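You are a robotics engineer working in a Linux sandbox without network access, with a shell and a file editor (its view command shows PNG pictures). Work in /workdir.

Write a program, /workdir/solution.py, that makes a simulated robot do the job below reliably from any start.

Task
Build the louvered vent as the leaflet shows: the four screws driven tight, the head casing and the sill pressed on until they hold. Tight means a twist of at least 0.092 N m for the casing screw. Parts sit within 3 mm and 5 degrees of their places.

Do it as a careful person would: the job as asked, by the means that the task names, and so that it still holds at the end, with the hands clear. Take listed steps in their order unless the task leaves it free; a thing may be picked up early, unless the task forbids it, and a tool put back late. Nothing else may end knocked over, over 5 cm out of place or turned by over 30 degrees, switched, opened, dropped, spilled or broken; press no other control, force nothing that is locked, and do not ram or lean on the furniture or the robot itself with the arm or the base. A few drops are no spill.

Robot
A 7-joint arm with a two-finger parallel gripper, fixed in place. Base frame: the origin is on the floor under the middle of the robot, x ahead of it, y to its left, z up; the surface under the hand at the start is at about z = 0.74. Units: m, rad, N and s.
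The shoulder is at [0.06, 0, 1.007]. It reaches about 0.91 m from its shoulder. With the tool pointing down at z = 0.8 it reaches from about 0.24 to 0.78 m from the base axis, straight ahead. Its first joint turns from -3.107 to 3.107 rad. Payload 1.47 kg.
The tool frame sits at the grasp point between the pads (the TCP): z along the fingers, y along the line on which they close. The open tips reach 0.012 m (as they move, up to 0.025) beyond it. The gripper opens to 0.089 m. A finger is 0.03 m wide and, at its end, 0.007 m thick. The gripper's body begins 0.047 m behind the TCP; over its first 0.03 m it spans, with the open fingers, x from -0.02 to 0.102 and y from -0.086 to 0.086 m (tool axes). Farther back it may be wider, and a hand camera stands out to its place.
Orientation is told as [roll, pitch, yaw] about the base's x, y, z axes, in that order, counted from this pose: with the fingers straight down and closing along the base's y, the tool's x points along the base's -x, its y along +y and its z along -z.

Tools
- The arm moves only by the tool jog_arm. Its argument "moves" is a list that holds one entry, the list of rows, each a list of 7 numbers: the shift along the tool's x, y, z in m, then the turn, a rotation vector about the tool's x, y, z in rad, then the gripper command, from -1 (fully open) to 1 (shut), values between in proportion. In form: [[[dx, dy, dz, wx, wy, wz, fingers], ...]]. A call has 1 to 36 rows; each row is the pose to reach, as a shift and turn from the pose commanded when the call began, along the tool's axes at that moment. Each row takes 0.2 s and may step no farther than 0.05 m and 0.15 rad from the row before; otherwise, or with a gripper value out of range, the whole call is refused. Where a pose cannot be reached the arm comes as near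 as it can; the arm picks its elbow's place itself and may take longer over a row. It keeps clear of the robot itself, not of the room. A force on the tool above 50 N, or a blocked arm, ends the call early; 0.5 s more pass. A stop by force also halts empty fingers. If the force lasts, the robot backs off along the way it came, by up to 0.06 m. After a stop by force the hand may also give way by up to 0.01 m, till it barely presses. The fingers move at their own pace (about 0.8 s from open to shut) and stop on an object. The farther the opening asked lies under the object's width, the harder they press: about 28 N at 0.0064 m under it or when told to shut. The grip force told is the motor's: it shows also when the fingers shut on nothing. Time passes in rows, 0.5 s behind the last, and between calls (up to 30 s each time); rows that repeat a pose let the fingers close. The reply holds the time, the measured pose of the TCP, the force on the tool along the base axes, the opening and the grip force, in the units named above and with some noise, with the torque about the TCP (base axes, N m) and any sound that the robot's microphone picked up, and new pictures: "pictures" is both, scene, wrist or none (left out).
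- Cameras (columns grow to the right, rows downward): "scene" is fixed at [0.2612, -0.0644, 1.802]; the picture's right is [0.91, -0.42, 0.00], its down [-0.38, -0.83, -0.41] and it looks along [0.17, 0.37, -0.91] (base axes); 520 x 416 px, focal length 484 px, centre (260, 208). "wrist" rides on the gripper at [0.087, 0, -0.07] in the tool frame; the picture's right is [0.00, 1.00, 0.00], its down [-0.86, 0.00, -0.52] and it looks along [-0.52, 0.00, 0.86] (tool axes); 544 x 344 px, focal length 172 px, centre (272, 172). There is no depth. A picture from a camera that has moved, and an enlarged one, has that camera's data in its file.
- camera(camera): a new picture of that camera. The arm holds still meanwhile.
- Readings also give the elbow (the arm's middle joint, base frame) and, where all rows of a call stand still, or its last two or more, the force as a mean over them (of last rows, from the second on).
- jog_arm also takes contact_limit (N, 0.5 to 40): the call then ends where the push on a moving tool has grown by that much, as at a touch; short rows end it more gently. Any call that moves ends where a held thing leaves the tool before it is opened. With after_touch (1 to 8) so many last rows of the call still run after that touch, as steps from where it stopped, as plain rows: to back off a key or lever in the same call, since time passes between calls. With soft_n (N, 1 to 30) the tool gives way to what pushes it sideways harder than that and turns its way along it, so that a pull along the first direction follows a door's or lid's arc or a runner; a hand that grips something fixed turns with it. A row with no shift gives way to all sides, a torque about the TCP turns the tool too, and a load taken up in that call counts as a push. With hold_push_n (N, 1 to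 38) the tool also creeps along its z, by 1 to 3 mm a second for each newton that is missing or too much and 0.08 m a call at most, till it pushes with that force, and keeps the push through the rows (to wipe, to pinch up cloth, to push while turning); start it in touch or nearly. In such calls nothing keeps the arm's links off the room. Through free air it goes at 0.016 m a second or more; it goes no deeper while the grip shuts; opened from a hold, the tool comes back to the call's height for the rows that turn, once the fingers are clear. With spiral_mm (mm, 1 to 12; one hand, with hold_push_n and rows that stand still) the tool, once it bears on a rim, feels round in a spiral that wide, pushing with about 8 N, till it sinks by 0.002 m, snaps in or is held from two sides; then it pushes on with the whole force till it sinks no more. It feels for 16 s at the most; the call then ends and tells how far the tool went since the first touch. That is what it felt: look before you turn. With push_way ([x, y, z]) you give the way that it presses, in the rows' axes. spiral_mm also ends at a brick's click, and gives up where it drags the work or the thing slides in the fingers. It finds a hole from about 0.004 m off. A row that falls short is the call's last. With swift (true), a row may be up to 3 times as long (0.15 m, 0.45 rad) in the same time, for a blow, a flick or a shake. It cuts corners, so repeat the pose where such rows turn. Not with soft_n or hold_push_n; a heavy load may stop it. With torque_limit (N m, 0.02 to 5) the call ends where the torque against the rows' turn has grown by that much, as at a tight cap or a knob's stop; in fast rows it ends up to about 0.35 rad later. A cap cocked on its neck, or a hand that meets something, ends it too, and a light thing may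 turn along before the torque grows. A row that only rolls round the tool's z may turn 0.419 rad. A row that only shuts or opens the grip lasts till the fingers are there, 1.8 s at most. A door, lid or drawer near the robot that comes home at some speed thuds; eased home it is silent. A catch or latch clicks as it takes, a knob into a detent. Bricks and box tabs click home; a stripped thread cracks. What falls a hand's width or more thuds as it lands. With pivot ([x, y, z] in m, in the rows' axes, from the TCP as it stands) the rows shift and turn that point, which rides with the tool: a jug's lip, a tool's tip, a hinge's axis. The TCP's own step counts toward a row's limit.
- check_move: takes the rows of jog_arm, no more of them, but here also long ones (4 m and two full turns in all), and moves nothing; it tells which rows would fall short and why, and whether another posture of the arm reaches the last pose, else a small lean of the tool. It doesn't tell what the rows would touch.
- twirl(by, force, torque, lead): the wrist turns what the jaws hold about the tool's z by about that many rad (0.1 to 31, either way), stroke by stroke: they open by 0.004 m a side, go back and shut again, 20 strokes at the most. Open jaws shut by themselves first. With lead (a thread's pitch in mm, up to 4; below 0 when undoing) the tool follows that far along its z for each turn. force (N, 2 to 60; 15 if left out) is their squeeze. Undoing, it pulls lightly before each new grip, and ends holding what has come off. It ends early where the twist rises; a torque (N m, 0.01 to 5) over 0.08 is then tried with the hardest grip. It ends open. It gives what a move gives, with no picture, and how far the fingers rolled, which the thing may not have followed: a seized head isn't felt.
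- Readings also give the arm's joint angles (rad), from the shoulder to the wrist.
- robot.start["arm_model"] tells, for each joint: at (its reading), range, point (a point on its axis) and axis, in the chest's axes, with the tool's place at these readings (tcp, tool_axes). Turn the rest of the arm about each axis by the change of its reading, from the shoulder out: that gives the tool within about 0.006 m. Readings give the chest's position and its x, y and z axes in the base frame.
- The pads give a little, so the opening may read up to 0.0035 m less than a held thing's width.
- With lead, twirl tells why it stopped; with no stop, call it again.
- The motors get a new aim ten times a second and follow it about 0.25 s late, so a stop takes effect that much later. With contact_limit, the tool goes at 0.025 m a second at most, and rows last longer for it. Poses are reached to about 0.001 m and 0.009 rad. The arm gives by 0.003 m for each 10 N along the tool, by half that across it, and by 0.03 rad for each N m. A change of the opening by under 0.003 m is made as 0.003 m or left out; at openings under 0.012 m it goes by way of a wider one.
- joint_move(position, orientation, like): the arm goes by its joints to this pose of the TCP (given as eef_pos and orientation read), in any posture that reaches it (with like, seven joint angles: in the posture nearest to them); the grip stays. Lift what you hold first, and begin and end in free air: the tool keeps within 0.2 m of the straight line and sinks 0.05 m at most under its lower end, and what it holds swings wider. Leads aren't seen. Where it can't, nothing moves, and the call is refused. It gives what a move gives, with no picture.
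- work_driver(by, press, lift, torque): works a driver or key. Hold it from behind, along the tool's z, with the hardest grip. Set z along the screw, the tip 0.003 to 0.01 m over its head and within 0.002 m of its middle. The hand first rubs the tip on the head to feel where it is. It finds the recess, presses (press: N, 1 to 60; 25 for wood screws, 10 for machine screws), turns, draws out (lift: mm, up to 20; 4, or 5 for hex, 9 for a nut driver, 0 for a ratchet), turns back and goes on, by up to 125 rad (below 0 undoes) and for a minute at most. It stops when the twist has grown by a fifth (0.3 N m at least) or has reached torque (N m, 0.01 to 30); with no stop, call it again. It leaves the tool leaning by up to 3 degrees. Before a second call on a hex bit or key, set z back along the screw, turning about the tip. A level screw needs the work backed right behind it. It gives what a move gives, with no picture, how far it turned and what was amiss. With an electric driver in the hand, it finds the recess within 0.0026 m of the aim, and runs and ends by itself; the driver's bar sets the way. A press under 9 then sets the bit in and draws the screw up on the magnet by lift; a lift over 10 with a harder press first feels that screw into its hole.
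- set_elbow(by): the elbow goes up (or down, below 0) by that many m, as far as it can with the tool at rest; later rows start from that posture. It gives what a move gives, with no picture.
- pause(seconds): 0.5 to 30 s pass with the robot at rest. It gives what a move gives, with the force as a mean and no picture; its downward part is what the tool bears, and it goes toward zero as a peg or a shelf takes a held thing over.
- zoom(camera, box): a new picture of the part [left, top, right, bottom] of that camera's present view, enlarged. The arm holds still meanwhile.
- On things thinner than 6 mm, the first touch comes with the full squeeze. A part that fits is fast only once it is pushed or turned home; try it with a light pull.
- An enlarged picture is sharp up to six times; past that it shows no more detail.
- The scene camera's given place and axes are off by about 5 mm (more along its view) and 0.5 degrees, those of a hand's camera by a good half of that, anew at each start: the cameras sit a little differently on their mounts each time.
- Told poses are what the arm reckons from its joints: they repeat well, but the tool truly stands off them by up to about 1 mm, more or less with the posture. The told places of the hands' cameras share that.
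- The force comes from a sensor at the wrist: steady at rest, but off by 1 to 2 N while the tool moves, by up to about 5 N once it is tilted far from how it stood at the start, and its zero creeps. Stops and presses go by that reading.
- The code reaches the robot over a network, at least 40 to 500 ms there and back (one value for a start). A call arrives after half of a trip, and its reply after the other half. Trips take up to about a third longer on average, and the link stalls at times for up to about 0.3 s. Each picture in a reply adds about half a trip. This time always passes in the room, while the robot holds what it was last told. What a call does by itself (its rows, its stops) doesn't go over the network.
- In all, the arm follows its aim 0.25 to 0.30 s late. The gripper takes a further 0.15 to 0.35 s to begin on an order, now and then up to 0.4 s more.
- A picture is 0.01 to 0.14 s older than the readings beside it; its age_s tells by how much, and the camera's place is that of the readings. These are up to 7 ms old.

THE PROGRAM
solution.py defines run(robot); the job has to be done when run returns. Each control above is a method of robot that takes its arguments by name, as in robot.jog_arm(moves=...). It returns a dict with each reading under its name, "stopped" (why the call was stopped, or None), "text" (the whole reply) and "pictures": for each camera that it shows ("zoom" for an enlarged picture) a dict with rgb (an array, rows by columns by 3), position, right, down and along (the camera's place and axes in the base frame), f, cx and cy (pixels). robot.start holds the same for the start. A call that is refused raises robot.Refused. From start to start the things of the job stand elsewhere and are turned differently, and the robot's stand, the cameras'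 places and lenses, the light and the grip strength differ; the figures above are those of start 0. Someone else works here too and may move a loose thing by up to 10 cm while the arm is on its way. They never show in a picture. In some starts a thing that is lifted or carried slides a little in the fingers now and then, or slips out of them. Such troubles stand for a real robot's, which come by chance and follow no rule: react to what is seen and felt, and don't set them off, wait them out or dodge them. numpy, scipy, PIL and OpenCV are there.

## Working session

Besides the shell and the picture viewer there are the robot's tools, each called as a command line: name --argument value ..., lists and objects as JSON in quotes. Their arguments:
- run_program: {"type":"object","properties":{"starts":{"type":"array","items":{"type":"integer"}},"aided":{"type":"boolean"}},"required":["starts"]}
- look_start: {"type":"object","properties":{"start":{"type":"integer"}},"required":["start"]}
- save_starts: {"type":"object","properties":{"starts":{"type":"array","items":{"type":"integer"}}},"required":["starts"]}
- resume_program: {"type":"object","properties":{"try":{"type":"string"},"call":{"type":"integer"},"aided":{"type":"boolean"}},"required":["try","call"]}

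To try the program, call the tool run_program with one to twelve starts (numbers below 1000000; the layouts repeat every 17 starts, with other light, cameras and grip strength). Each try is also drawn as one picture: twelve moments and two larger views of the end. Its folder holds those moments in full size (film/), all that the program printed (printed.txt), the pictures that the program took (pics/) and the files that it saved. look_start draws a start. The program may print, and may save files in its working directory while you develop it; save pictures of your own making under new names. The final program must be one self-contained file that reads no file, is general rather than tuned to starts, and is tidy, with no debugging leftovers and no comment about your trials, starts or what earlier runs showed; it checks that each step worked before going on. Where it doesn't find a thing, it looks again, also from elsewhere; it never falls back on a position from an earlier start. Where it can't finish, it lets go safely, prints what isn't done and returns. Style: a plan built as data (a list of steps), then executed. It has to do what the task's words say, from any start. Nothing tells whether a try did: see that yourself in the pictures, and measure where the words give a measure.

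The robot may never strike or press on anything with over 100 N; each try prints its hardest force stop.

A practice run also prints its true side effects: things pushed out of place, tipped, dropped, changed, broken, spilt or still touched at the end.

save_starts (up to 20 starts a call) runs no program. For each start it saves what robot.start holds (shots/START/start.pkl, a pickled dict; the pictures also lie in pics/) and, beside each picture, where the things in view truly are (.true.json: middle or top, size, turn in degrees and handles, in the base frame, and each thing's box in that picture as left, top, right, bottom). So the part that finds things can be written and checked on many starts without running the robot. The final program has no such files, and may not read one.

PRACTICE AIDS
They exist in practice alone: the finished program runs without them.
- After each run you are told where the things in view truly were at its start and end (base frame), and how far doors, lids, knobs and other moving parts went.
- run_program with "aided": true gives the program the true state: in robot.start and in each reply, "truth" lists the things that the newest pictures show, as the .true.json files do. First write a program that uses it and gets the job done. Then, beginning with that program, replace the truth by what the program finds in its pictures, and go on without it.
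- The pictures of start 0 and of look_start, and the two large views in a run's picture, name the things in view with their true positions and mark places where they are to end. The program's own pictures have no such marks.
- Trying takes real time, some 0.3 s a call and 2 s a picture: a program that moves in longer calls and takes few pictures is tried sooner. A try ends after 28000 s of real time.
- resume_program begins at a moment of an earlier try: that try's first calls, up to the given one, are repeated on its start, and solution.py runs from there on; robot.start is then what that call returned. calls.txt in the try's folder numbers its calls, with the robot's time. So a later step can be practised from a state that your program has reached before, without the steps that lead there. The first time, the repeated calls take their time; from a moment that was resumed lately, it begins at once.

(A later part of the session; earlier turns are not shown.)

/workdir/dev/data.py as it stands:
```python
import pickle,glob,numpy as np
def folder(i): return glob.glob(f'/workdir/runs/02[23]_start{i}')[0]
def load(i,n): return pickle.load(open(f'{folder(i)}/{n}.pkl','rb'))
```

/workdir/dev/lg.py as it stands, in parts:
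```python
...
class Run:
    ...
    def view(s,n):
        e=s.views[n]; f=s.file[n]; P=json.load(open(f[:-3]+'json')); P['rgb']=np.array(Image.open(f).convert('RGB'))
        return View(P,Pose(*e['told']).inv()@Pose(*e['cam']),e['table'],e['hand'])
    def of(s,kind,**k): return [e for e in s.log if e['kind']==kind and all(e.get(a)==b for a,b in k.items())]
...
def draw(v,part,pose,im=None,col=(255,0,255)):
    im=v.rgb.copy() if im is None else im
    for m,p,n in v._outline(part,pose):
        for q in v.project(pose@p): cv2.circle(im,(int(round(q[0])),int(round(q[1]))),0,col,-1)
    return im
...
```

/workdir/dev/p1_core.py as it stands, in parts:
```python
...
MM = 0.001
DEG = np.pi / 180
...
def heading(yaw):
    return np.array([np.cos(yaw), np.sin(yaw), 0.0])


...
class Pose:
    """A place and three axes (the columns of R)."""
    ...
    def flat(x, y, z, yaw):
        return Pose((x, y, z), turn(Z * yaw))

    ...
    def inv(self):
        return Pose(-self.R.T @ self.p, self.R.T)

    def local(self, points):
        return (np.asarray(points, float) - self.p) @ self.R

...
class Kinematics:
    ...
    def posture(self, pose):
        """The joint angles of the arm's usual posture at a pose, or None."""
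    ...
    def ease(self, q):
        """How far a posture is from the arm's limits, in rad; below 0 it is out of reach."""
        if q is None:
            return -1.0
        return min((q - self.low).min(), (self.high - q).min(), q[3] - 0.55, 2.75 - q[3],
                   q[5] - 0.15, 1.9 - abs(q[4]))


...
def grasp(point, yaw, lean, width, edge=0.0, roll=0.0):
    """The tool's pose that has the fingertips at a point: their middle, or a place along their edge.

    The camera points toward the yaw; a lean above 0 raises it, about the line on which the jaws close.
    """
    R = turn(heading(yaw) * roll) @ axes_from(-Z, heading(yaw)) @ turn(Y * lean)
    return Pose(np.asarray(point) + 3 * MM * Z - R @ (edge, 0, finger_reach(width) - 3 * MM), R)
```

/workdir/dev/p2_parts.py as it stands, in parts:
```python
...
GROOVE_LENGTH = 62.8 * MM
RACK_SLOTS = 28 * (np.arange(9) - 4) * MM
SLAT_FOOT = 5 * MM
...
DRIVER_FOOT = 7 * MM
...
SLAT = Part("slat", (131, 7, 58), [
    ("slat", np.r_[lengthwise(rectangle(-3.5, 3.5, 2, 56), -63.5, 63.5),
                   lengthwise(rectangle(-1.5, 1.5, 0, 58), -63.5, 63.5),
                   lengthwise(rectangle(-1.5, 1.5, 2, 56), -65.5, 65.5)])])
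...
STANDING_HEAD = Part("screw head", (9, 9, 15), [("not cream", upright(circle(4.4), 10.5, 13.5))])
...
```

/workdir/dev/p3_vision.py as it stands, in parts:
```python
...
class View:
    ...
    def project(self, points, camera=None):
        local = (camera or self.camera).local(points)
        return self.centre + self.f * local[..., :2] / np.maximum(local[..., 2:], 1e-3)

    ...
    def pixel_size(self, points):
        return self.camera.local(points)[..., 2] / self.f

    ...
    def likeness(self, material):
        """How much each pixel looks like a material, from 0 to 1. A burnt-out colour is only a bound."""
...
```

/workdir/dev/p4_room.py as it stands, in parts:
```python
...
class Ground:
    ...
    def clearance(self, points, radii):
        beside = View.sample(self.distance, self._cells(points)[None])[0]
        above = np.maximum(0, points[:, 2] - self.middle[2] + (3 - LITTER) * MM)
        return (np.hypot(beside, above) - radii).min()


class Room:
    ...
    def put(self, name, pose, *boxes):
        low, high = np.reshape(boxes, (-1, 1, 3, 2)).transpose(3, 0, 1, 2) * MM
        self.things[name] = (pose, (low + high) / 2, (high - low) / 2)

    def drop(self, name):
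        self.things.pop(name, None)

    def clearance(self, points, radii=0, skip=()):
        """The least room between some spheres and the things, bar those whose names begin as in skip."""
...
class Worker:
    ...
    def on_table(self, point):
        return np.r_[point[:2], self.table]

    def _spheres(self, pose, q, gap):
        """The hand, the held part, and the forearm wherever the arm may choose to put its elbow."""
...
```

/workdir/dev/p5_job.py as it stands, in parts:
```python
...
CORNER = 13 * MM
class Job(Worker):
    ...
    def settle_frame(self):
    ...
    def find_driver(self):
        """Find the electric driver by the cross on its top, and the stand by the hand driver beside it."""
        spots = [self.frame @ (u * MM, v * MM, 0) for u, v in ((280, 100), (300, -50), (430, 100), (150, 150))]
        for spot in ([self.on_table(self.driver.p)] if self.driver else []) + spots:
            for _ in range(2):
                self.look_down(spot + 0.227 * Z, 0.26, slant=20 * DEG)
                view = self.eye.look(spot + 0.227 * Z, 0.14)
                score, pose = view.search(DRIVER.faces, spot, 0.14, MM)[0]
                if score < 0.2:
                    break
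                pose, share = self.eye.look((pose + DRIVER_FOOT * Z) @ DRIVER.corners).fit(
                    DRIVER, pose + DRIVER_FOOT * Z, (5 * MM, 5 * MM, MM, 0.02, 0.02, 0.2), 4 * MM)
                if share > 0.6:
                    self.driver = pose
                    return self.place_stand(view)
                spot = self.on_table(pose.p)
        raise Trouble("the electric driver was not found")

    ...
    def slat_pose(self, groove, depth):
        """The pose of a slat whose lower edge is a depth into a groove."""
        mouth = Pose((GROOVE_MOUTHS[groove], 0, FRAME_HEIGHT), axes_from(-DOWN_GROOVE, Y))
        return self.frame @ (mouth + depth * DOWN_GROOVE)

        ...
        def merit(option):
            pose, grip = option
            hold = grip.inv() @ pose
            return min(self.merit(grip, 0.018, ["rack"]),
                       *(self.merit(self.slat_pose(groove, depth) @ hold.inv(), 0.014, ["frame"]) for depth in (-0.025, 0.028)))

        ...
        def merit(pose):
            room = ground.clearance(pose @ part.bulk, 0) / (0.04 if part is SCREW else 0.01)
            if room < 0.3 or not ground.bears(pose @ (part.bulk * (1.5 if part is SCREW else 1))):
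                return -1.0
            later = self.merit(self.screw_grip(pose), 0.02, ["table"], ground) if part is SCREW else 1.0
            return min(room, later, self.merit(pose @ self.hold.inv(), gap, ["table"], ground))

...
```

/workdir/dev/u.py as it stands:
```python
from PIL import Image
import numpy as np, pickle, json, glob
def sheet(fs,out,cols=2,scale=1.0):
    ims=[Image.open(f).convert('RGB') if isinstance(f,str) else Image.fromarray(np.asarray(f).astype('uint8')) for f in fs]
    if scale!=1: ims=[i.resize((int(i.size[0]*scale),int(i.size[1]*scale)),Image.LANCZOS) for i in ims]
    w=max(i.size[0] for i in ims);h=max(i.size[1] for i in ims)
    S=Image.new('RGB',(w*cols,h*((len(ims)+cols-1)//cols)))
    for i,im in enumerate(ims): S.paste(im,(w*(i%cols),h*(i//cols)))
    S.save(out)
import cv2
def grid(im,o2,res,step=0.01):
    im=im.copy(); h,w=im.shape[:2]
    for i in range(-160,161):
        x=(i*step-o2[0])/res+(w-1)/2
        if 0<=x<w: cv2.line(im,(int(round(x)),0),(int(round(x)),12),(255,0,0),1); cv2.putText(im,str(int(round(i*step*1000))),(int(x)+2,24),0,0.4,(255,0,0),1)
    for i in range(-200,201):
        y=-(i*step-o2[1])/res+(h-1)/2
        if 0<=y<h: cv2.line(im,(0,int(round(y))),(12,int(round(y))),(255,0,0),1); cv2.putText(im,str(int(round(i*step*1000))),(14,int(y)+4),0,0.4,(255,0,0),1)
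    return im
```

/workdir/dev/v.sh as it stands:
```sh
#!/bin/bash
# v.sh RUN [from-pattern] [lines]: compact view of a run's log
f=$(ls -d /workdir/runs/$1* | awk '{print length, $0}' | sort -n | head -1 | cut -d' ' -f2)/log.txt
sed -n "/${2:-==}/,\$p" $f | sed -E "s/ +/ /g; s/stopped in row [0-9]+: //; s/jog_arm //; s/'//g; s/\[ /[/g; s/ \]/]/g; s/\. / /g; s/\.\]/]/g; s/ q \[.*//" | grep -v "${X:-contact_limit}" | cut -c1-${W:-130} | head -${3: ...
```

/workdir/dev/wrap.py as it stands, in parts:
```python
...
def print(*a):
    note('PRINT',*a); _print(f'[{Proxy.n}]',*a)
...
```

View /workdir/runs/032_start0/film.png

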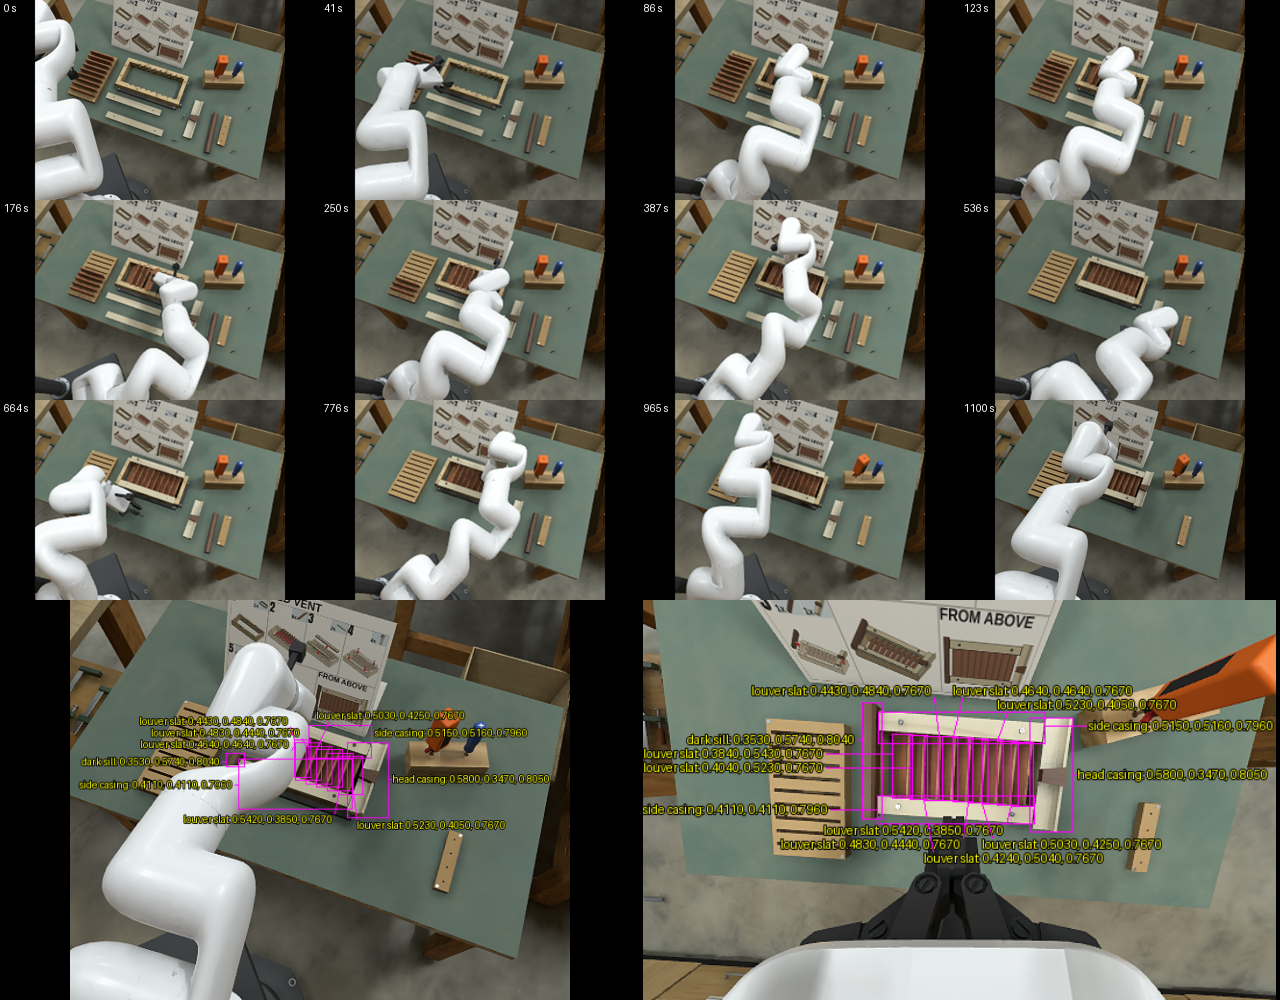

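```bash
cd /workdir; dev/v.sh 032_start1 "== find the slats" 6; dev/v.sh 032_start1 "== slat 3" 36;  dev/v.sh 032_start1 "== slat 5" 40 | grep feel | cut -c1-60
```

```text
[35] == find the slats t 33.4
[37] search slat [(0.36, -300, -62)]
[39] search slat [(0.40, -300, -65)]
[39] fit rack share 0.38 at [-299.5 -64.1 0] d [-0.7 -0.7 0] [0 0 0.3]
[39] == slat 1 t 40.1
[43] feel short -0.1 tcp [-291.6 47.8 73.5]
[73] == slat 3 t 98.0
[77] feel short -0.3 tcp [-292.2 -8.6 73.3]
[78] shut slat True 7.0 tool z [-35 -0 -94]
[79] TRUTH shut slat d(tool) [1.5 -0.3 -0.4] tilt 0 exp 0 gap 7.0
[82] fit slat share 0.52 at [-12.5 0.9 67.7] d [1.4 -1 2.2] [0 -16.3 -0]
[82] TRUTH refit slat d(tool) [-1 0.3 4.5] tilt 45 exp 45 gap 6.6
[84] feel short -0.9 tcp [-5.3 -7.5 78.7]
[86] == push slat 3 home t 119.6
[89] feel short 6.2 tcp [-23.5 9.2 71.4]
[90] == slat 4 t 127.3
[94] feel short -1.0 tcp [-291.6 -36.4 72.6]
[95] shut slat True 7.0 tool z [-34 0 -94]
[96] TRUTH shut slat d(tool) [1.7 -0.6 0.1] tilt 0 exp 1 gap 7.0
[99] fit slat share 0.63 at [23.5 13.2 77.2] d [13.3 -0.9 14.1] [-0 -11.8 0]
[99] TRUTH refit slat d(tool) [1.7 -0 0.1] tilt 45 exp 45 gap 6.6
[101] feel short 30.2 tcp [45.1 -8 99.2]
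[103] feel short 23.7 tcp [39.2 -8.2 96]
[105] feel short 31.5 tcp [46.9 -7.7 99.2]
[107] feel short 26.7 tcp [42 -5 97.4]
[109] feel short 30.5 tcp [45.2 -9.8 99.6]
[111] feel short 27.1 tcp [42.7 -3.6 97.3]
[113] feel short 29.8 tcp [44.7 -12.1 99.1]
[114] PRINT slat 4: the slat does not go into its grooves
[117] fit slat share 0.85 at [25.9 14.6 78.9] d [14.7 -1.1 17] [-0 -13.5 0]
[117] TRUTH refit slat d(tool) [1.8 -0.4 -0] tilt 46 exp 45 gap 6.6
[119] feel short 28.3 tcp [44.1 -6.7 97.6]
[121] feel short 24.3 tcp [39 -7.1 97]
[123] feel short 27.5 tcp [43.6 -6.6 97]
[125] feel short 26.4 tcp [41.9 -5.5 97]
[127] feel short 22.4 tcp [39.2 -9.9 94.1]
[129] feel short 25.2 tcp [40.9 -3.7 96.3]
[131] feel short 8.0 tcp [29 -11.7 83.9]
[133] == push slat 4 home t 179.4
[136] feel short 5.8 tcp [3.3 9.8 72]
[137] == slat 5 t 186.7
[141] feel short -0.6 tcp [-291.6 -64.2 73]
[141] feel short -0.6 tcp [-291.6 -64.2 73]
[148] feel short 29.5 tcp [72.9 -7.6 99.1]
[150] feel short -0.5 tcp [50.4 -8.2 79.1]
[155] feel short 5.5 tcp [31.3 9.9 71.6]
[160] feel short -0.7 tcp [-288.7 -92 71.3]
[167] feel short 29.7 tcp [100.2 -9.9 97.7]
[169] feel short 25.2 tcp [95.2 -10.9 96.3]
[171] feel short 30.6 tcp [101.6 -10.9 97.5]
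[173] feel short 28.0 tcp [98.7 -8.3 96.7]
[175] feel short 5.2 tcp [82.2 -12.4 81]
[180] feel short 6.4 tcp [60.6 9.5 71.6]
[185] feel short -0.5 tcp [-285.3 -120 69.3]
[192] feel short 29.0 tcp [125.6 -14.2 96.5]
[194] feel short 0.3 tcp [104.3 -14.4 77.1]
[201] feel short 6.5 tcp [88.8 5.3 73.1]
```

```bash
cd /workdir; X='contact_limit\|search' dev/v.sh 032_start2 "== stand screw 2" 48; S=0.6 python3 dev/lg.py 4 032_start2 295-390
```

```text
[289] == stand screw 2 t 469.0
[292] fit screw share 0.94 at [199.4 -109.1 0] d [1.2 0.2 0] [0 0 -0.5]
[292] fit screw share 0.52 at [210.8 -89.1 0] d [-1.2 0 0] [0 0 -0.9]
[296] fit screw share 0.69 at [199.8 -109.4 0] d [-0.1 -0.4 0] [0 0 1.1]
[298] feel short 2.1 tcp [202 -119 24.1]
[300] shut screw True 9.6 tool z [-0 0 -100]
[301] TRUTH shut screw d(tool) [5 -4.4 -0.8] tilt 86 exp 0 gap 9.6
[307] feel short 1.2 tcp [7.7 -173.5 25.4]
[312] fit screw share 0.94 at [-2.2 -181.9 0] d [0.9 0.2 0] [0 0 -0.2]
[312] fit screw share 0.48 at [-23.8 -190.1 0] d [-1 -0.1 0] [0 0 -0.7]
[316] fit screw share 0.81 at [-1.2 -181.5 0] d [-1.1 -0 0] [0 0 0.2]
[318] feel short 4.1 tcp [8.5 -177.5 27.4]
[320] shut screw True 8.8 tool z [-76 -30 -57]
[321] TRUTH shut screw d(tool) [-0.9 0.1 1.8] tilt 84 exp 0 gap 8.8
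[325] fit screw share 0.00 at [102.2 78 113.6] d [0 0 0] [0 0 0]
[325] TRUTH refit screw d(tool) [0.2 -0.7 1.1] tilt 1 exp 85 gap 8.8
[327] feel short -0.1 tcp [120.8 60.1 95]
[331] fit screw head share 0.59 at [105 74.7 63] d [0.1 0.2 0] [0 0 0]
[331] PRINT stand screw 2: the screw does not stand in its hole
[335] fit screw share 0.95 at [136.3 -156.7 0] d [-0.2 0.8 0] [0 0 -3.1]
[335] fit screw share 0.53 at [139.6 -179.5 0] d [0.3 0.3 0] [0 0 -2.7]
[340] fit screw share 0.52 at [136.1 -156.3 0] d [-0.4 -0.1 0] [0 0 0.1]
[342] feel short 4.0 tcp [135.9 -156.2 26]
[344] shut screw True 8.8 tool z [-0 -0 -100]
[345] TRUTH shut screw d(tool) [0.2 0 1.7] tilt 84 exp 0 gap 8.8
[352] feel short 2.7 tcp [-0.3 -179.8 26.6]
[357] fit screw share 0.94 at [0.3 -180 0] d [0.3 0 0] [0 0 -1.2]
[357] fit screw share 0.53 at [23.3 -180 0] d [-0.3 0.4 0] [0 0 -0.6]
[361] fit screw share 0.72 at [-0.4 -180.1 0] d [-0.7 -0.1 0] [0 0 0.5]
[363] feel short 4.0 tcp [-11 -180.1 27.3]
[366] shut screw False 18.8 tool z [82 0 -57]
[367] PRINT stand screw 2: the fingers missed the screw
[371] fit screw share 0.80 at [94.3 -203.8 0] d [0 0.8 0] [0 0 -2.2]
[371] fit screw share 0.46 at [117 -200.8 0] d [0.2 1.4 0] [0 0 -8]
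[375] fit screw share 0.59 at [94.2 -203.5 0] d [-0 0.3 0] [0 0 -0.1]
[377] feel short 4.2 tcp [83.7 -205.2 27.5]
[379] shut screw True 8.8 tool z [80 15 -58]
[380] TRUTH shut screw d(tool) [-1.4 0.1 1.5] tilt 84 exp 0 gap 8.8
[383] fit screw share 0.00 at [101.4 78.2 113.9] d [0 0 0] [0 0 0]
[383] TRUTH refit screw d(tool) [19 -0.2 34.4] tilt 0 exp 85 gap 8.8
[385] feel short 18.7 tcp [119.8 62 113.7]
[386] FOLLOW fell short
[386] PRINT stand screw 2: the arm was stopped on its way: fell short
[389] fit screw share 0.00 at [102.4 77.4 111.9] d [0 0 0] [0 0 0]
[389] TRUTH refit screw d(tool) [17.5 -0.4 33.1] tilt 0 exp 84 gap 8.8
[391] feel short 17.1 tcp [117.8 62.9 111.9]
[394] feel short 17.1 tcp [117.4 63.2 112]
[397] feel short 17.4 tcp [118.4 62.2 112.2]
```

View /workdir/pics/a.png

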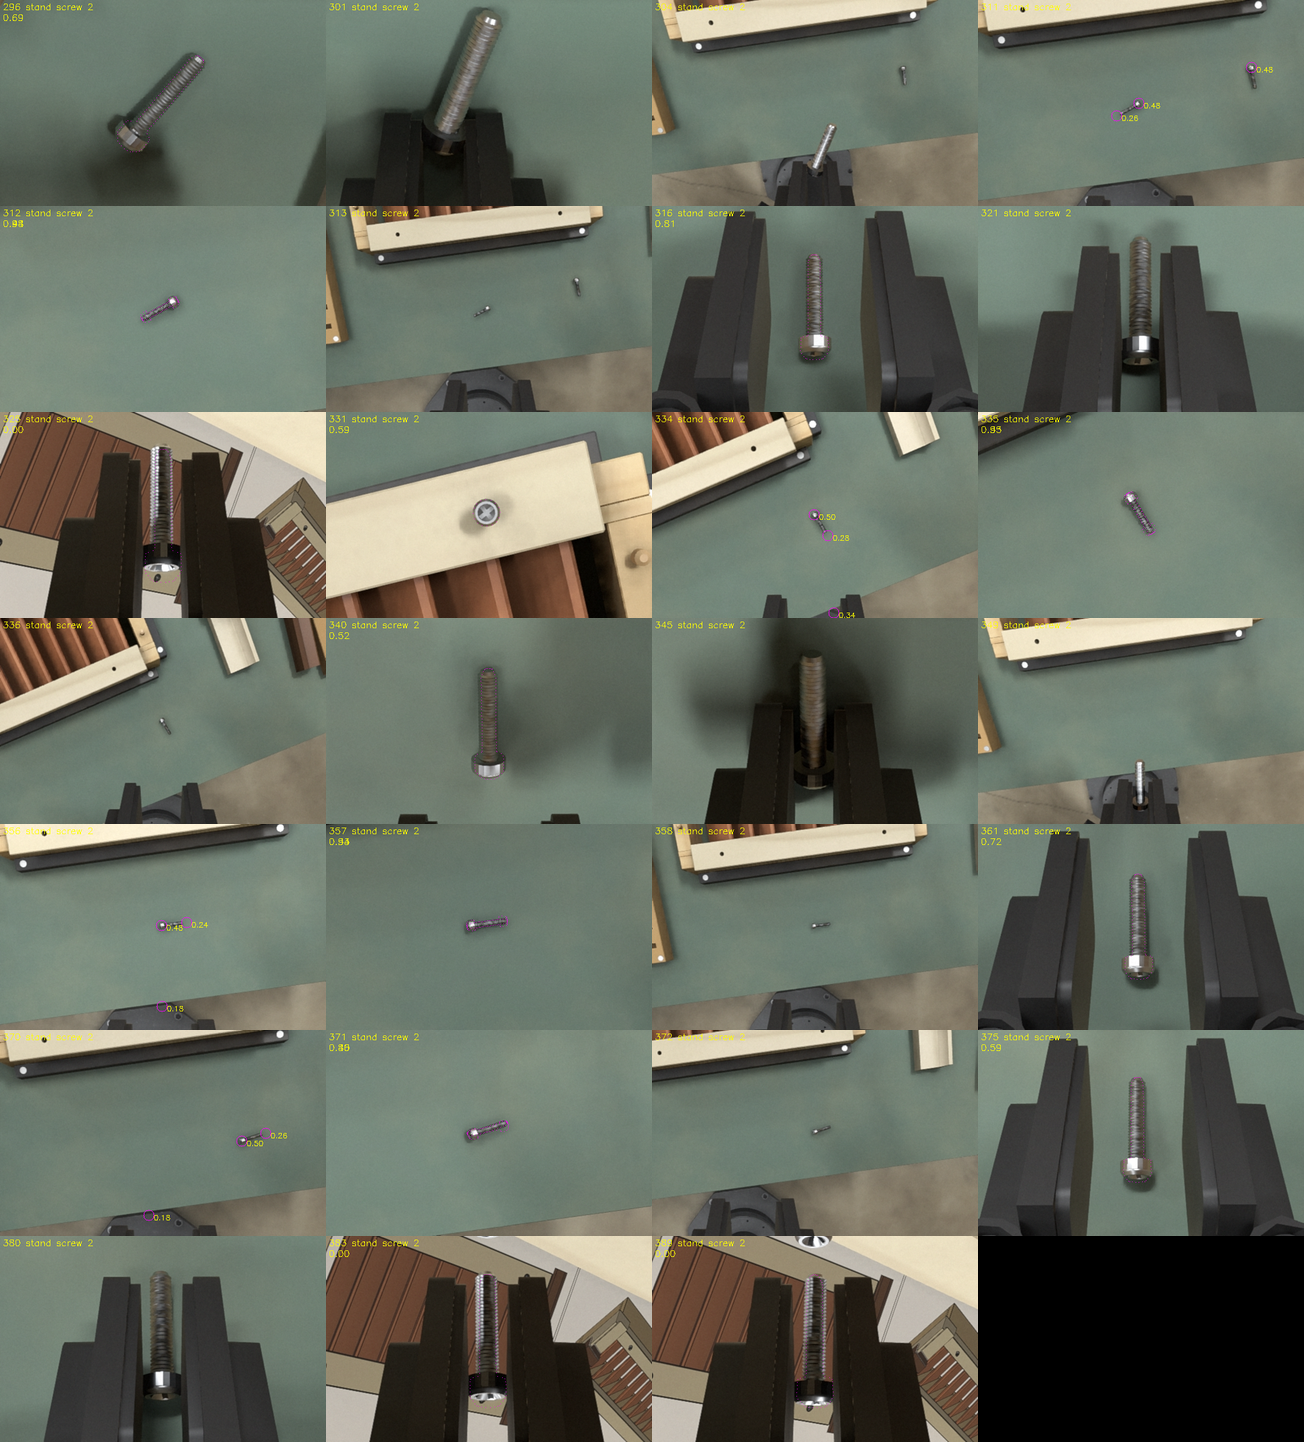

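```bash
cd /workdir; S=0.75 python3 dev/lg.py 3 032_start1 39 62 65 79 82 99
```

```text
(no output)
```

View /workdir/pics/a.png

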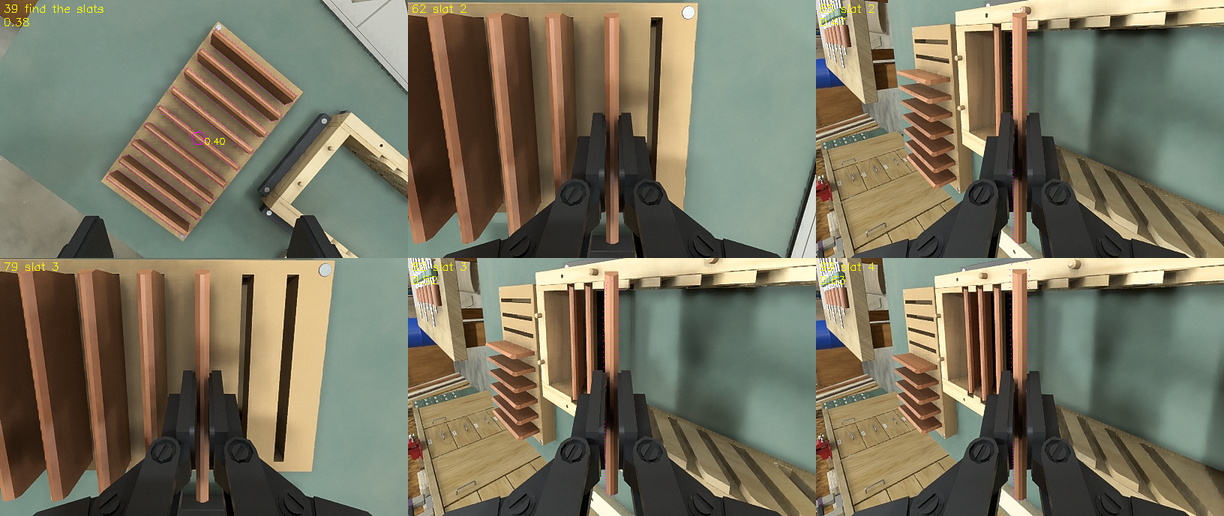

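```bash
cd /workdir/dev; cat > t16.py <<'E'
__name__='x'; exec(open('/workdir/dev/lg.py').read())
def pose_of(o): d=o[2]; return Pose(d['p'],d['R'])
for name in sys.argv[1:]:
    r=Run(name); st=r.saved['slat 1'][1][2]; F=pose_of(st['frame'])
    print(name,'est',F.p*1000,np.degrees(F.yaw))
    last=None
    for n,e in r.views.items():
        T=e['truth'] or []
        fr=[t for t in T if 'frame' in t['name']]
        sl=np.array([F.local(t['centre'])*1000 for t in T if 'slat' in t['name'] and t['tilt']>40 and t['centre'][2]<0.77]).reshape(-1,3)
        if len(sl): sl[:,0]=(sl[:,0]+14)%28-14
        s=(F.local(fr[0]['centre'])*1000 if fr else None, sl.mean(0) if len(sl) else None,len(sl))
        if str(s)!=last and n<230: print('  ',n,*s)
        last=str(s)
E
python3 t16.py 032_start0 032_start1 032_start2 | awk 'NR%2==1 || /est/'; grep "cal" /workdir/runs/032_start1/log.txt | tail -1;  grep -h "hole" /workdir/runs/032_start[02]/log.txt | awk -F'[][]' '$2>190'
```

```text
032_start0 est [462.7 463.1 739.1] -45.310844628219975
   62 None [ 0.6 -0.4 27.9] 1
   96 None [ 0.6 -0.  27.9] 3
   130 None [-0.   1.  27.9] 5
   164 None [-0.1  1.1 27.9] 7
   194 None [-0.3  0.8 27.9] 9
032_start1 est [393.  462.8 739.2] -44.83732266538622
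   2 [-0.1  0.2 29.8] None 0
   12 [-0.1  0.2 29.8] None 0
   79 [-0.1  0.2 29.8] [-0.8  0.8 27.8] 2
   117 [-0.8 -0.5 29.8] [-1.2  0.2 27.8] 3
   162 [-0.1  0.2 29.8] [-1.   0.6 27.8] 5
032_start2 est [533.7 392.2 739.5] -45.081933728831345
   5 [ 0.3  0.1 29.5] None 0
   13 [ 0.3  0.1 29.5] None 0
   18 [ 0.3  0.1 29.5] None 0
   28 [ 0.3  0.1 29.5] None 0
   33 [ 0.3  0.1 29.5] None 0
   42 [ 0.3  0.1 29.5] None 0
   51 [ 0.3  0.1 29.5] None 0
   68 [-0.4  0.8 29.5] [-0.8 -0.1 27.5] 1
   99 [-0.4  0.8 29.5] [-0.8  0.6 27.5] 3
   133 [-0.4  0.8 29.5] [-0.8  0.5 27.5] 5
   153 None [-0.7  0.8 27.5] 6
   170 None [-0.8  0.8 27.5] 7
   187 None [-0.6  0.8 27.5] 8
   204 [-0.4  0.8 29.5] [-0.8  0.8 27.5] 9
   217 [-0.4  0.8 29.5] [-0.2  1.  27.5] 9
   222 [-0.4  0.8 29.5] [-0.2  1.  27.5] 9
   226 [-0.4  0.8 29.5] [-0.2  1.  27.5] 9
[35]    cal [ 0.8 -3.6 -1. ] [ 0.4 -1.6  0.6] frame [393.  462.8 739.2] -44.84 miss 0.10
[219]    hole [-105.9   73.7   63. ]
[221]    hole [103.8  74.6  63. ]
[243]    hole [-105.2  -74.6   63. ]
[245]    hole [104.5 -73.9  63. ]
[217]    hole [-104.9   74.3   63. ]
[219]    hole [105.   74.5  63. ]
[240]    hole [-104.8  -73.2   63. ]
[242]    hole [105.5 -73.9  63. ]
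[331] PRINT stand screw 2: the screw does not stand in its hole
[460] PRINT stand screw 2: the screw does not go into its hole
```

```bash
cd /workdir/dev; cat >> lg.py <<'E'
def unflat(o):
    if isinstance(o,list): return [unflat(v) for v in o]
    if isinstance(o,tuple):
        if o[0]=='#part': return globals()[o[1]]
        if o[0]=='#robot': return None
        if o[0]=='#dict': return {unflat(k):unflat(v) for k,v in o[1]}
        if o[0]=='#tuple': return tuple(unflat(v) for v in o[1])
        x=object.__new__(globals()[o[1]]); x.__dict__.update({k:unflat(v) for k,v in o[2].items()}); return x
    return o
def state(run,step):
    j=unflat(Run(run).saved[step][1]); j.eye.arm=j.arm; return j
def why(j,pose,gap,skip=()):
    q=j.arm.model.posture(pose)
    if q is None: return 'unreachable'
    pts,rad=j._spheres(pose,q,gap); names=[n for n in j.room.things if not n.startswith(tuple(skip))]
    c={n:j.room.clearance(pts,rad,[m for m in j.room.things if not n.startswith(m)]) for n in names}
    n=min(c,key=c.get); return f'ease {j.arm.model.ease(q):.2f} {n} {c[n]*1000:.0f} q {q}'
E
cat > t17.py <<'E'
__name__='x'; exec(open('/workdir/dev/lg.py').read())
j=state('032_start1','slat 8')
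print(j.frame.local(j.room.things['driver'][0].p)*1000,j.frame.local(j.room.things['hand driver'][0].p)*1000)
for g in (7,8):
  for yaw in (0,np.pi):
    pose=j.rack@Pose.flat(0,RACK_SLOTS[g],SLAT_FOOT,yaw)
    for lean in (0,20,40):
        grip=grasp(pose@(45*MM*Z),pose.yaw,lean*DEG,SLAT.width); hold=grip.inv()@pose
        print(g,round(yaw),lean,why(j,grip,0.018,['rack'])[:22],'|',*[why(j,j.slat_pose(g,d)@hold.inv(),0.014,['frame'])[:28]+' |' for d in (-0.025,0.028)])
E
python3 t17.py
```

```text
[269.1  43.6   6.8] [340.5  71.   -0.6]
7 0 0 ease 0.67 table 18 q [ | ease 0.94 driver -25 q [ 0.4 | ease 1.03 driver -32 q [ 0.4 |
7 0 20 ease 0.38 table 14 q [ | ease 0.84 driver -42 q [ 0.4 | ease 0.76 driver -9 q [ 0.4  |
7 0 40 ease 0.43 table 10 q [ | ease 0.33 driver -11 q [ 0.4 | ease 0.17 driver 9 q [ 0.5   |
7 3 0 ease 0.67 table 18 q [ | ease 0.94 driver -25 q [ 0.4 | ease 1.03 driver -32 q [ 0.4 |
7 3 20 ease 0.53 table 14 q [ | ease 0.84 driver -42 q [ 0.4 | ease 0.76 driver -9 q [ 0.4  |
7 3 40 ease 0.26 table 10 q [ | ease 0.33 driver -11 q [ 0.4 | ease 0.17 driver 9 q [ 0.5   |
8 0 0 ease 0.64 table 18 q [ | ease 0.86 driver -28 q [ 0.3 | ease 0.97 driver -27 q [ 0.4 |
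8 0 20 ease 0.33 table 14 q [ | ease 0.89 driver -29 q [ 0.3 | ease 0.80 driver -35 q [ 0.4 |
8 0 40 ease 0.40 table 10 q [ | ease 0.39 driver -1 q [ 0.3  | ease 0.24 driver -11 q [ 0.4 |
8 3 0 ease 0.64 table 18 q [ | ease 0.86 driver -28 q [ 0.3 | ease 0.97 driver -27 q [ 0.4 |
8 3 20 ease 0.49 table 14 q [ | ease 0.89 driver -29 q [ 0.3 | ease 0.80 driver -35 q [ 0.4 |
8 3 40 ease 0.45 table 10 q [ | ease 0.39 driver -1 q [ 0.3  | ease 0.24 driver -11 q [ 0.4 |
```

```bash
cd /workdir/dev; cat > off.py <<'E'
__name__='x'; exec(open('/workdir/dev/lg.py').read())
from data import load
import pickle
def offline(i):
    T,p,R,am=load(i,'T'); T=list(T.values())
    start=pickle.load(open(glob.glob(f'/workdir/shots/{i}/start.pkl')[0],'rb'))
    class Rb: pass
    rb=Rb(); rb.start=start
    j=Job(rb); j.frame=Pose(p,R); j.T=T
    j.eye.calibrate=lambda s,f:(f,0); j.settle_frame()
    j.rack=j.frame@Pose.flat(-0.3,-0.065,0,0); j.room.put("rack", j.rack, (-80, 80, -135, 135, 0, 64))
    D=[t for t in T if 'electric' in t['name']]
    j.D=D
    return j
if len(sys.argv)>1 and sys.argv[1]=='show':
    for i in range(17):
        j=offline(i); print(i,[(np.round(j.frame.local(t['centre'])*1000),round((t['yaw']-np.degrees(j.frame.yaw))%360)) for t in j.T if 'driver' in t['name']],j.frame.local(j.arm.model.shoulder)*1000)
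E
python3 off.py show
```

```text
0 [] [  42.3 -612.5  266.9]
1 [(array([266.,  46., 159.]), 21), (array([344.,  77., 101.]), 21)] [  92.3 -562.5  267.1]
2 [(array([300., 150., 159.]), 21)] [ -57.5 -612.8  267. ]
3 [] [-107.5 -563.1  266.9]
4 [(array([251.,  49., 159.]), 1), (array([335.,  52., 101.]), 1)] [ -57.8 -513.   267.2]
5 [(array([280., 123., 159.]), 358), (array([364., 122., 101.]), 358)] [ -57.8 -562.4  266.9]
6 [(array([288., 106., 159.]), 21), (array([366., 138., 101.]), 21)] [  42.2 -563.2  266.9]
7 [(array([285., 153., 159.]), 10), (array([368., 167., 101.]), 10)] [ -57.8 -513.   267. ]
8 [(array([389., 119., 101.]), 333), (array([314., 157., 159.]), 333)] [ 150. -545.  267.]
9 [(array([268.,  63., 159.]), 2), (array([351.,  67., 101.]), 2)] [-150.1 -495.   266.8]
10 [(array([310., 107., 159.]), 340), (array([388.,  80., 101.]), 340)] [  -7.7 -562.4  266.8]
11 [(array([319., 108., 159.]), 15)] [-107.5 -512.2  266.9]
12 [(array([243.,  42., 159.]), 8), (array([326.,  56., 101.]), 8)] [-107.7 -512.   266.9]
13 [(array([248.,  87., 159.]), 350), (array([331.,  73., 101.]), 350)] [  42.5 -512.2  267. ]
14 [] [ -57.6 -663.   267. ]
15 [(array([304.,  80., 159.]), 36), (array([371., 131., 101.]), 36)] [-100.  -444.8  267. ]
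16 [(array([318., 116., 159.]), 332), (array([392.,  77., 101.]), 332)] [  -7.7 -612.4  267. ]
```

```bash
cd /workdir/dev; cat >> off.py <<'E'
DRV={0:(262,97,21),3:(238,60,0),14:(260,42,0)}
def with_driver(i):
    j=offline(i)
    if j.D:
        t=j.D[0]; yaw=np.radians(t['yaw']); c=np.array(t['centre'])+0.003*heading(yaw)
    else:
        u,v,a=DRV[i]; c=j.frame@(u*MM,v*MM,0); yaw=j.frame.yaw+a*DEG
    j.driver=Pose.flat(c[0],c[1],j.table+DRIVER_FOOT,yaw); foot=j.on_table(c); stand=Pose.flat(*foot,yaw)
    j.room.put("stand", stand, (-55, 139, -35, 35, 0, 70)); j.room.put("hand driver", stand@Pose((0.081,0,0)), (-18, 18, -18, 18, 0, 198))
    j.room.put("driver", j.driver, (-22, 22, -22, 22, 60, 221)); j.room.drop("unseen")
    return j
E
cat > t18.py <<'E'
exec(open('/workdir/dev/off.py').read())
for i in (1,3,4,9,12,13,14):
  j=with_driver(i)
  for g in (7,8):
    out=f'{i} g{g} '
    for flip,lean,off in [(0,l,o) for l in (20,40,50) for o in (0,-25)]+[(1,l,o) for l in (-20,-30,-40,-50) for o in (0,25)]:
        best=-9
        for yaw in (0,np.pi):
            pose=j.rack@Pose.flat(0,RACK_SLOTS[g],SLAT_FOOT,yaw)
            grip=grasp(pose@(off*MM,0,45*MM),pose.yaw,lean*DEG,SLAT.width); hold=grip.inv()@pose
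            best=max(best,j.merit(grip,0.018,['rack']))
        m=min(j.merit(j.slat_pose(g,d)@Pose.flat(0,0,0,flip*np.pi)@hold.inv(),0.014,['frame']) for d in (-0.025,0,0.022))
        out+=f'{lean}/{off}:{max(best,0)*9.4:.0f}{max(m,0)*9.4:.0f} '
    home=j.slat_pose(g,GROOVE_LENGTH); out+='| push '
    for roll in (-23,-35):
      for yaw,lean in ((0,20),(0,40),(np.pi,-20),(np.pi,-40)):
        goal=home@grasp((0,0,SLAT.height),yaw,lean*DEG,0,-CORNER*np.sign(lean),roll*DEG*(1 if yaw==0 else -1))
        out+=f"{max(0,min(j.merit(goal+o*home.z,MM,['frame']) for o in (0,0.05)))*9.4:.0f}"
      out+=' '
    print(out)
E
python3 t18.py
```

```text
1 g7 20/0:90 20/-25:90 40/0:90 40/-25:95 50/0:90 50/-25:90 -20/0:95 -20/25:99 -30/0:99 -30/25:99 -40/0:05 -40/25:25 -50/0:00 -50/25:00 | push 9090 5050 
1 g8 20/0:90 20/-25:90 40/0:90 40/-25:97 50/0:90 50/-25:90 -20/0:93 -20/25:99 -30/0:99 -30/25:99 -40/0:07 -40/25:37 -50/0:00 -50/25:00 | push 0292 5050 
3 g7 20/0:90 20/-25:90 40/0:99 40/-25:99 50/0:99 50/-25:99 -20/0:99 -20/25:99 -30/0:99 -30/25:99 -40/0:99 -40/25:89 -50/0:09 -50/25:09 | push 0999 9696 
3 g8 20/0:90 20/-25:90 40/0:99 40/-25:99 50/0:99 50/-25:99 -20/0:99 -20/25:99 -30/0:99 -30/25:99 -40/0:49 -40/25:39 -50/0:09 -50/25:09 | push 0399 0797 
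4 g7 20/0:90 20/-25:90 40/0:92 40/-25:99 50/0:97 50/-25:98 -20/0:99 -20/25:99 -30/0:99 -30/25:99 -40/0:99 -40/25:99 -50/0:07 -50/25:08 | push 9999 8585 
4 g8 20/0:90 20/-25:90 40/0:93 40/-25:99 50/0:99 50/-25:99 -20/0:99 -20/25:99 -30/0:99 -30/25:99 -40/0:99 -40/25:39 -50/0:09 -50/25:09 | push 0039 9696 
9 g7 20/0:90 20/-25:90 40/0:99 40/-25:99 50/0:99 50/-25:99 -20/0:99 -20/25:99 -30/0:99 -30/25:99 -40/0:99 -40/25:99 -50/0:09 -50/25:09 | push 9999 9999 
9 g8 20/0:90 20/-25:90 40/0:99 40/-25:99 50/0:99 50/-25:99 -20/0:99 -20/25:99 -30/0:99 -30/25:99 -40/0:99 -40/25:99 -50/0:09 -50/25:09 | push 0999 9999 
12 g7 20/0:90 20/-25:90 40/0:90 40/-25:99 50/0:99 50/-25:99 -20/0:94 -20/25:99 -30/0:99 -30/25:99 -40/0:99 -40/25:99 -50/0:09 -50/25:09 | push 0799 9797 
12 g8 20/0:90 20/-25:90 40/0:90 40/-25:99 50/0:99 50/-25:99 -20/0:95 -20/25:99 -30/0:99 -30/25:99 -40/0:99 -40/25:99 -50/0:09 -50/25:09 | push 0009 3868 
13 g7 20/0:90 20/-25:99 40/0:98 40/-25:98 50/0:90 50/-25:91 -20/0:99 -20/25:99 -30/0:99 -30/25:99 -40/0:08 -40/25:28 -50/0:00 -50/25:01 | push 6292 5050 
13 g8 20/0:90 20/-25:99 40/0:99 40/-25:99 50/0:93 50/-25:93 -20/0:99 -20/25:99 -30/0:99 -30/25:99 -40/0:09 -40/25:39 -50/0:03 -50/25:03 | push 0494 6060 
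14 g7 20/0:90 20/-25:90 40/0:90 40/-25:99 50/0:97 50/-25:97 -20/0:96 -20/25:99 -30/0:99 -30/25:99 -40/0:09 -40/25:29 -50/0:07 -50/25:07 | push 9999 9494 
14 g8 20/0:00 20/-25:10 40/0:50 40/-25:69 50/0:58 50/-25:68 -20/0:06 -20/25:19 -30/0:39 -30/25:59 -40/0:09 -40/25:39 -50/0:08 -50/25:08 | push 0019 9595 
```

```bash
cd /workdir/dev; cat > t19.py <<'E'
__name__='x'; exec(open('/workdir/dev/lg.py').read())
ims=[]
for name in ('032_start0','032_start2'):
    r=Run(name)
    for e in r.of('fit',part='screw head'):
        v=r.view(e['n']); P=Pose(*e['out']); c=np.int32(v.project(P@(0.013*Z)))
        a=draw(v,STANDING_HEAD,P); b=np.dstack([np.uint8(v.likeness('cream')*255)]*3)
        cut=lambda im:cv2.resize(im[c[1]-45:c[1]+45,c[0]-45:c[0]+45],None,fx=2.2,fy=2.2,interpolation=0)
        ims.append(np.vstack([cut(a),cut(b)])); print(e['share'],v.pixel_size(P.p)*1000)
sheet(ims,'/workdir/pics/a.png',6)
E
python3 t19.py
```

```text
0.6214200026750554 0.2083351699905937
0.6231941133664757 0.20900612478083136
0.7646106312036803 0.26703605170577055
0.7206117315806928 0.26589732494285717
0.6278211085511947 0.20779540441705935
0.5882813761353181 0.20770725988677266
```

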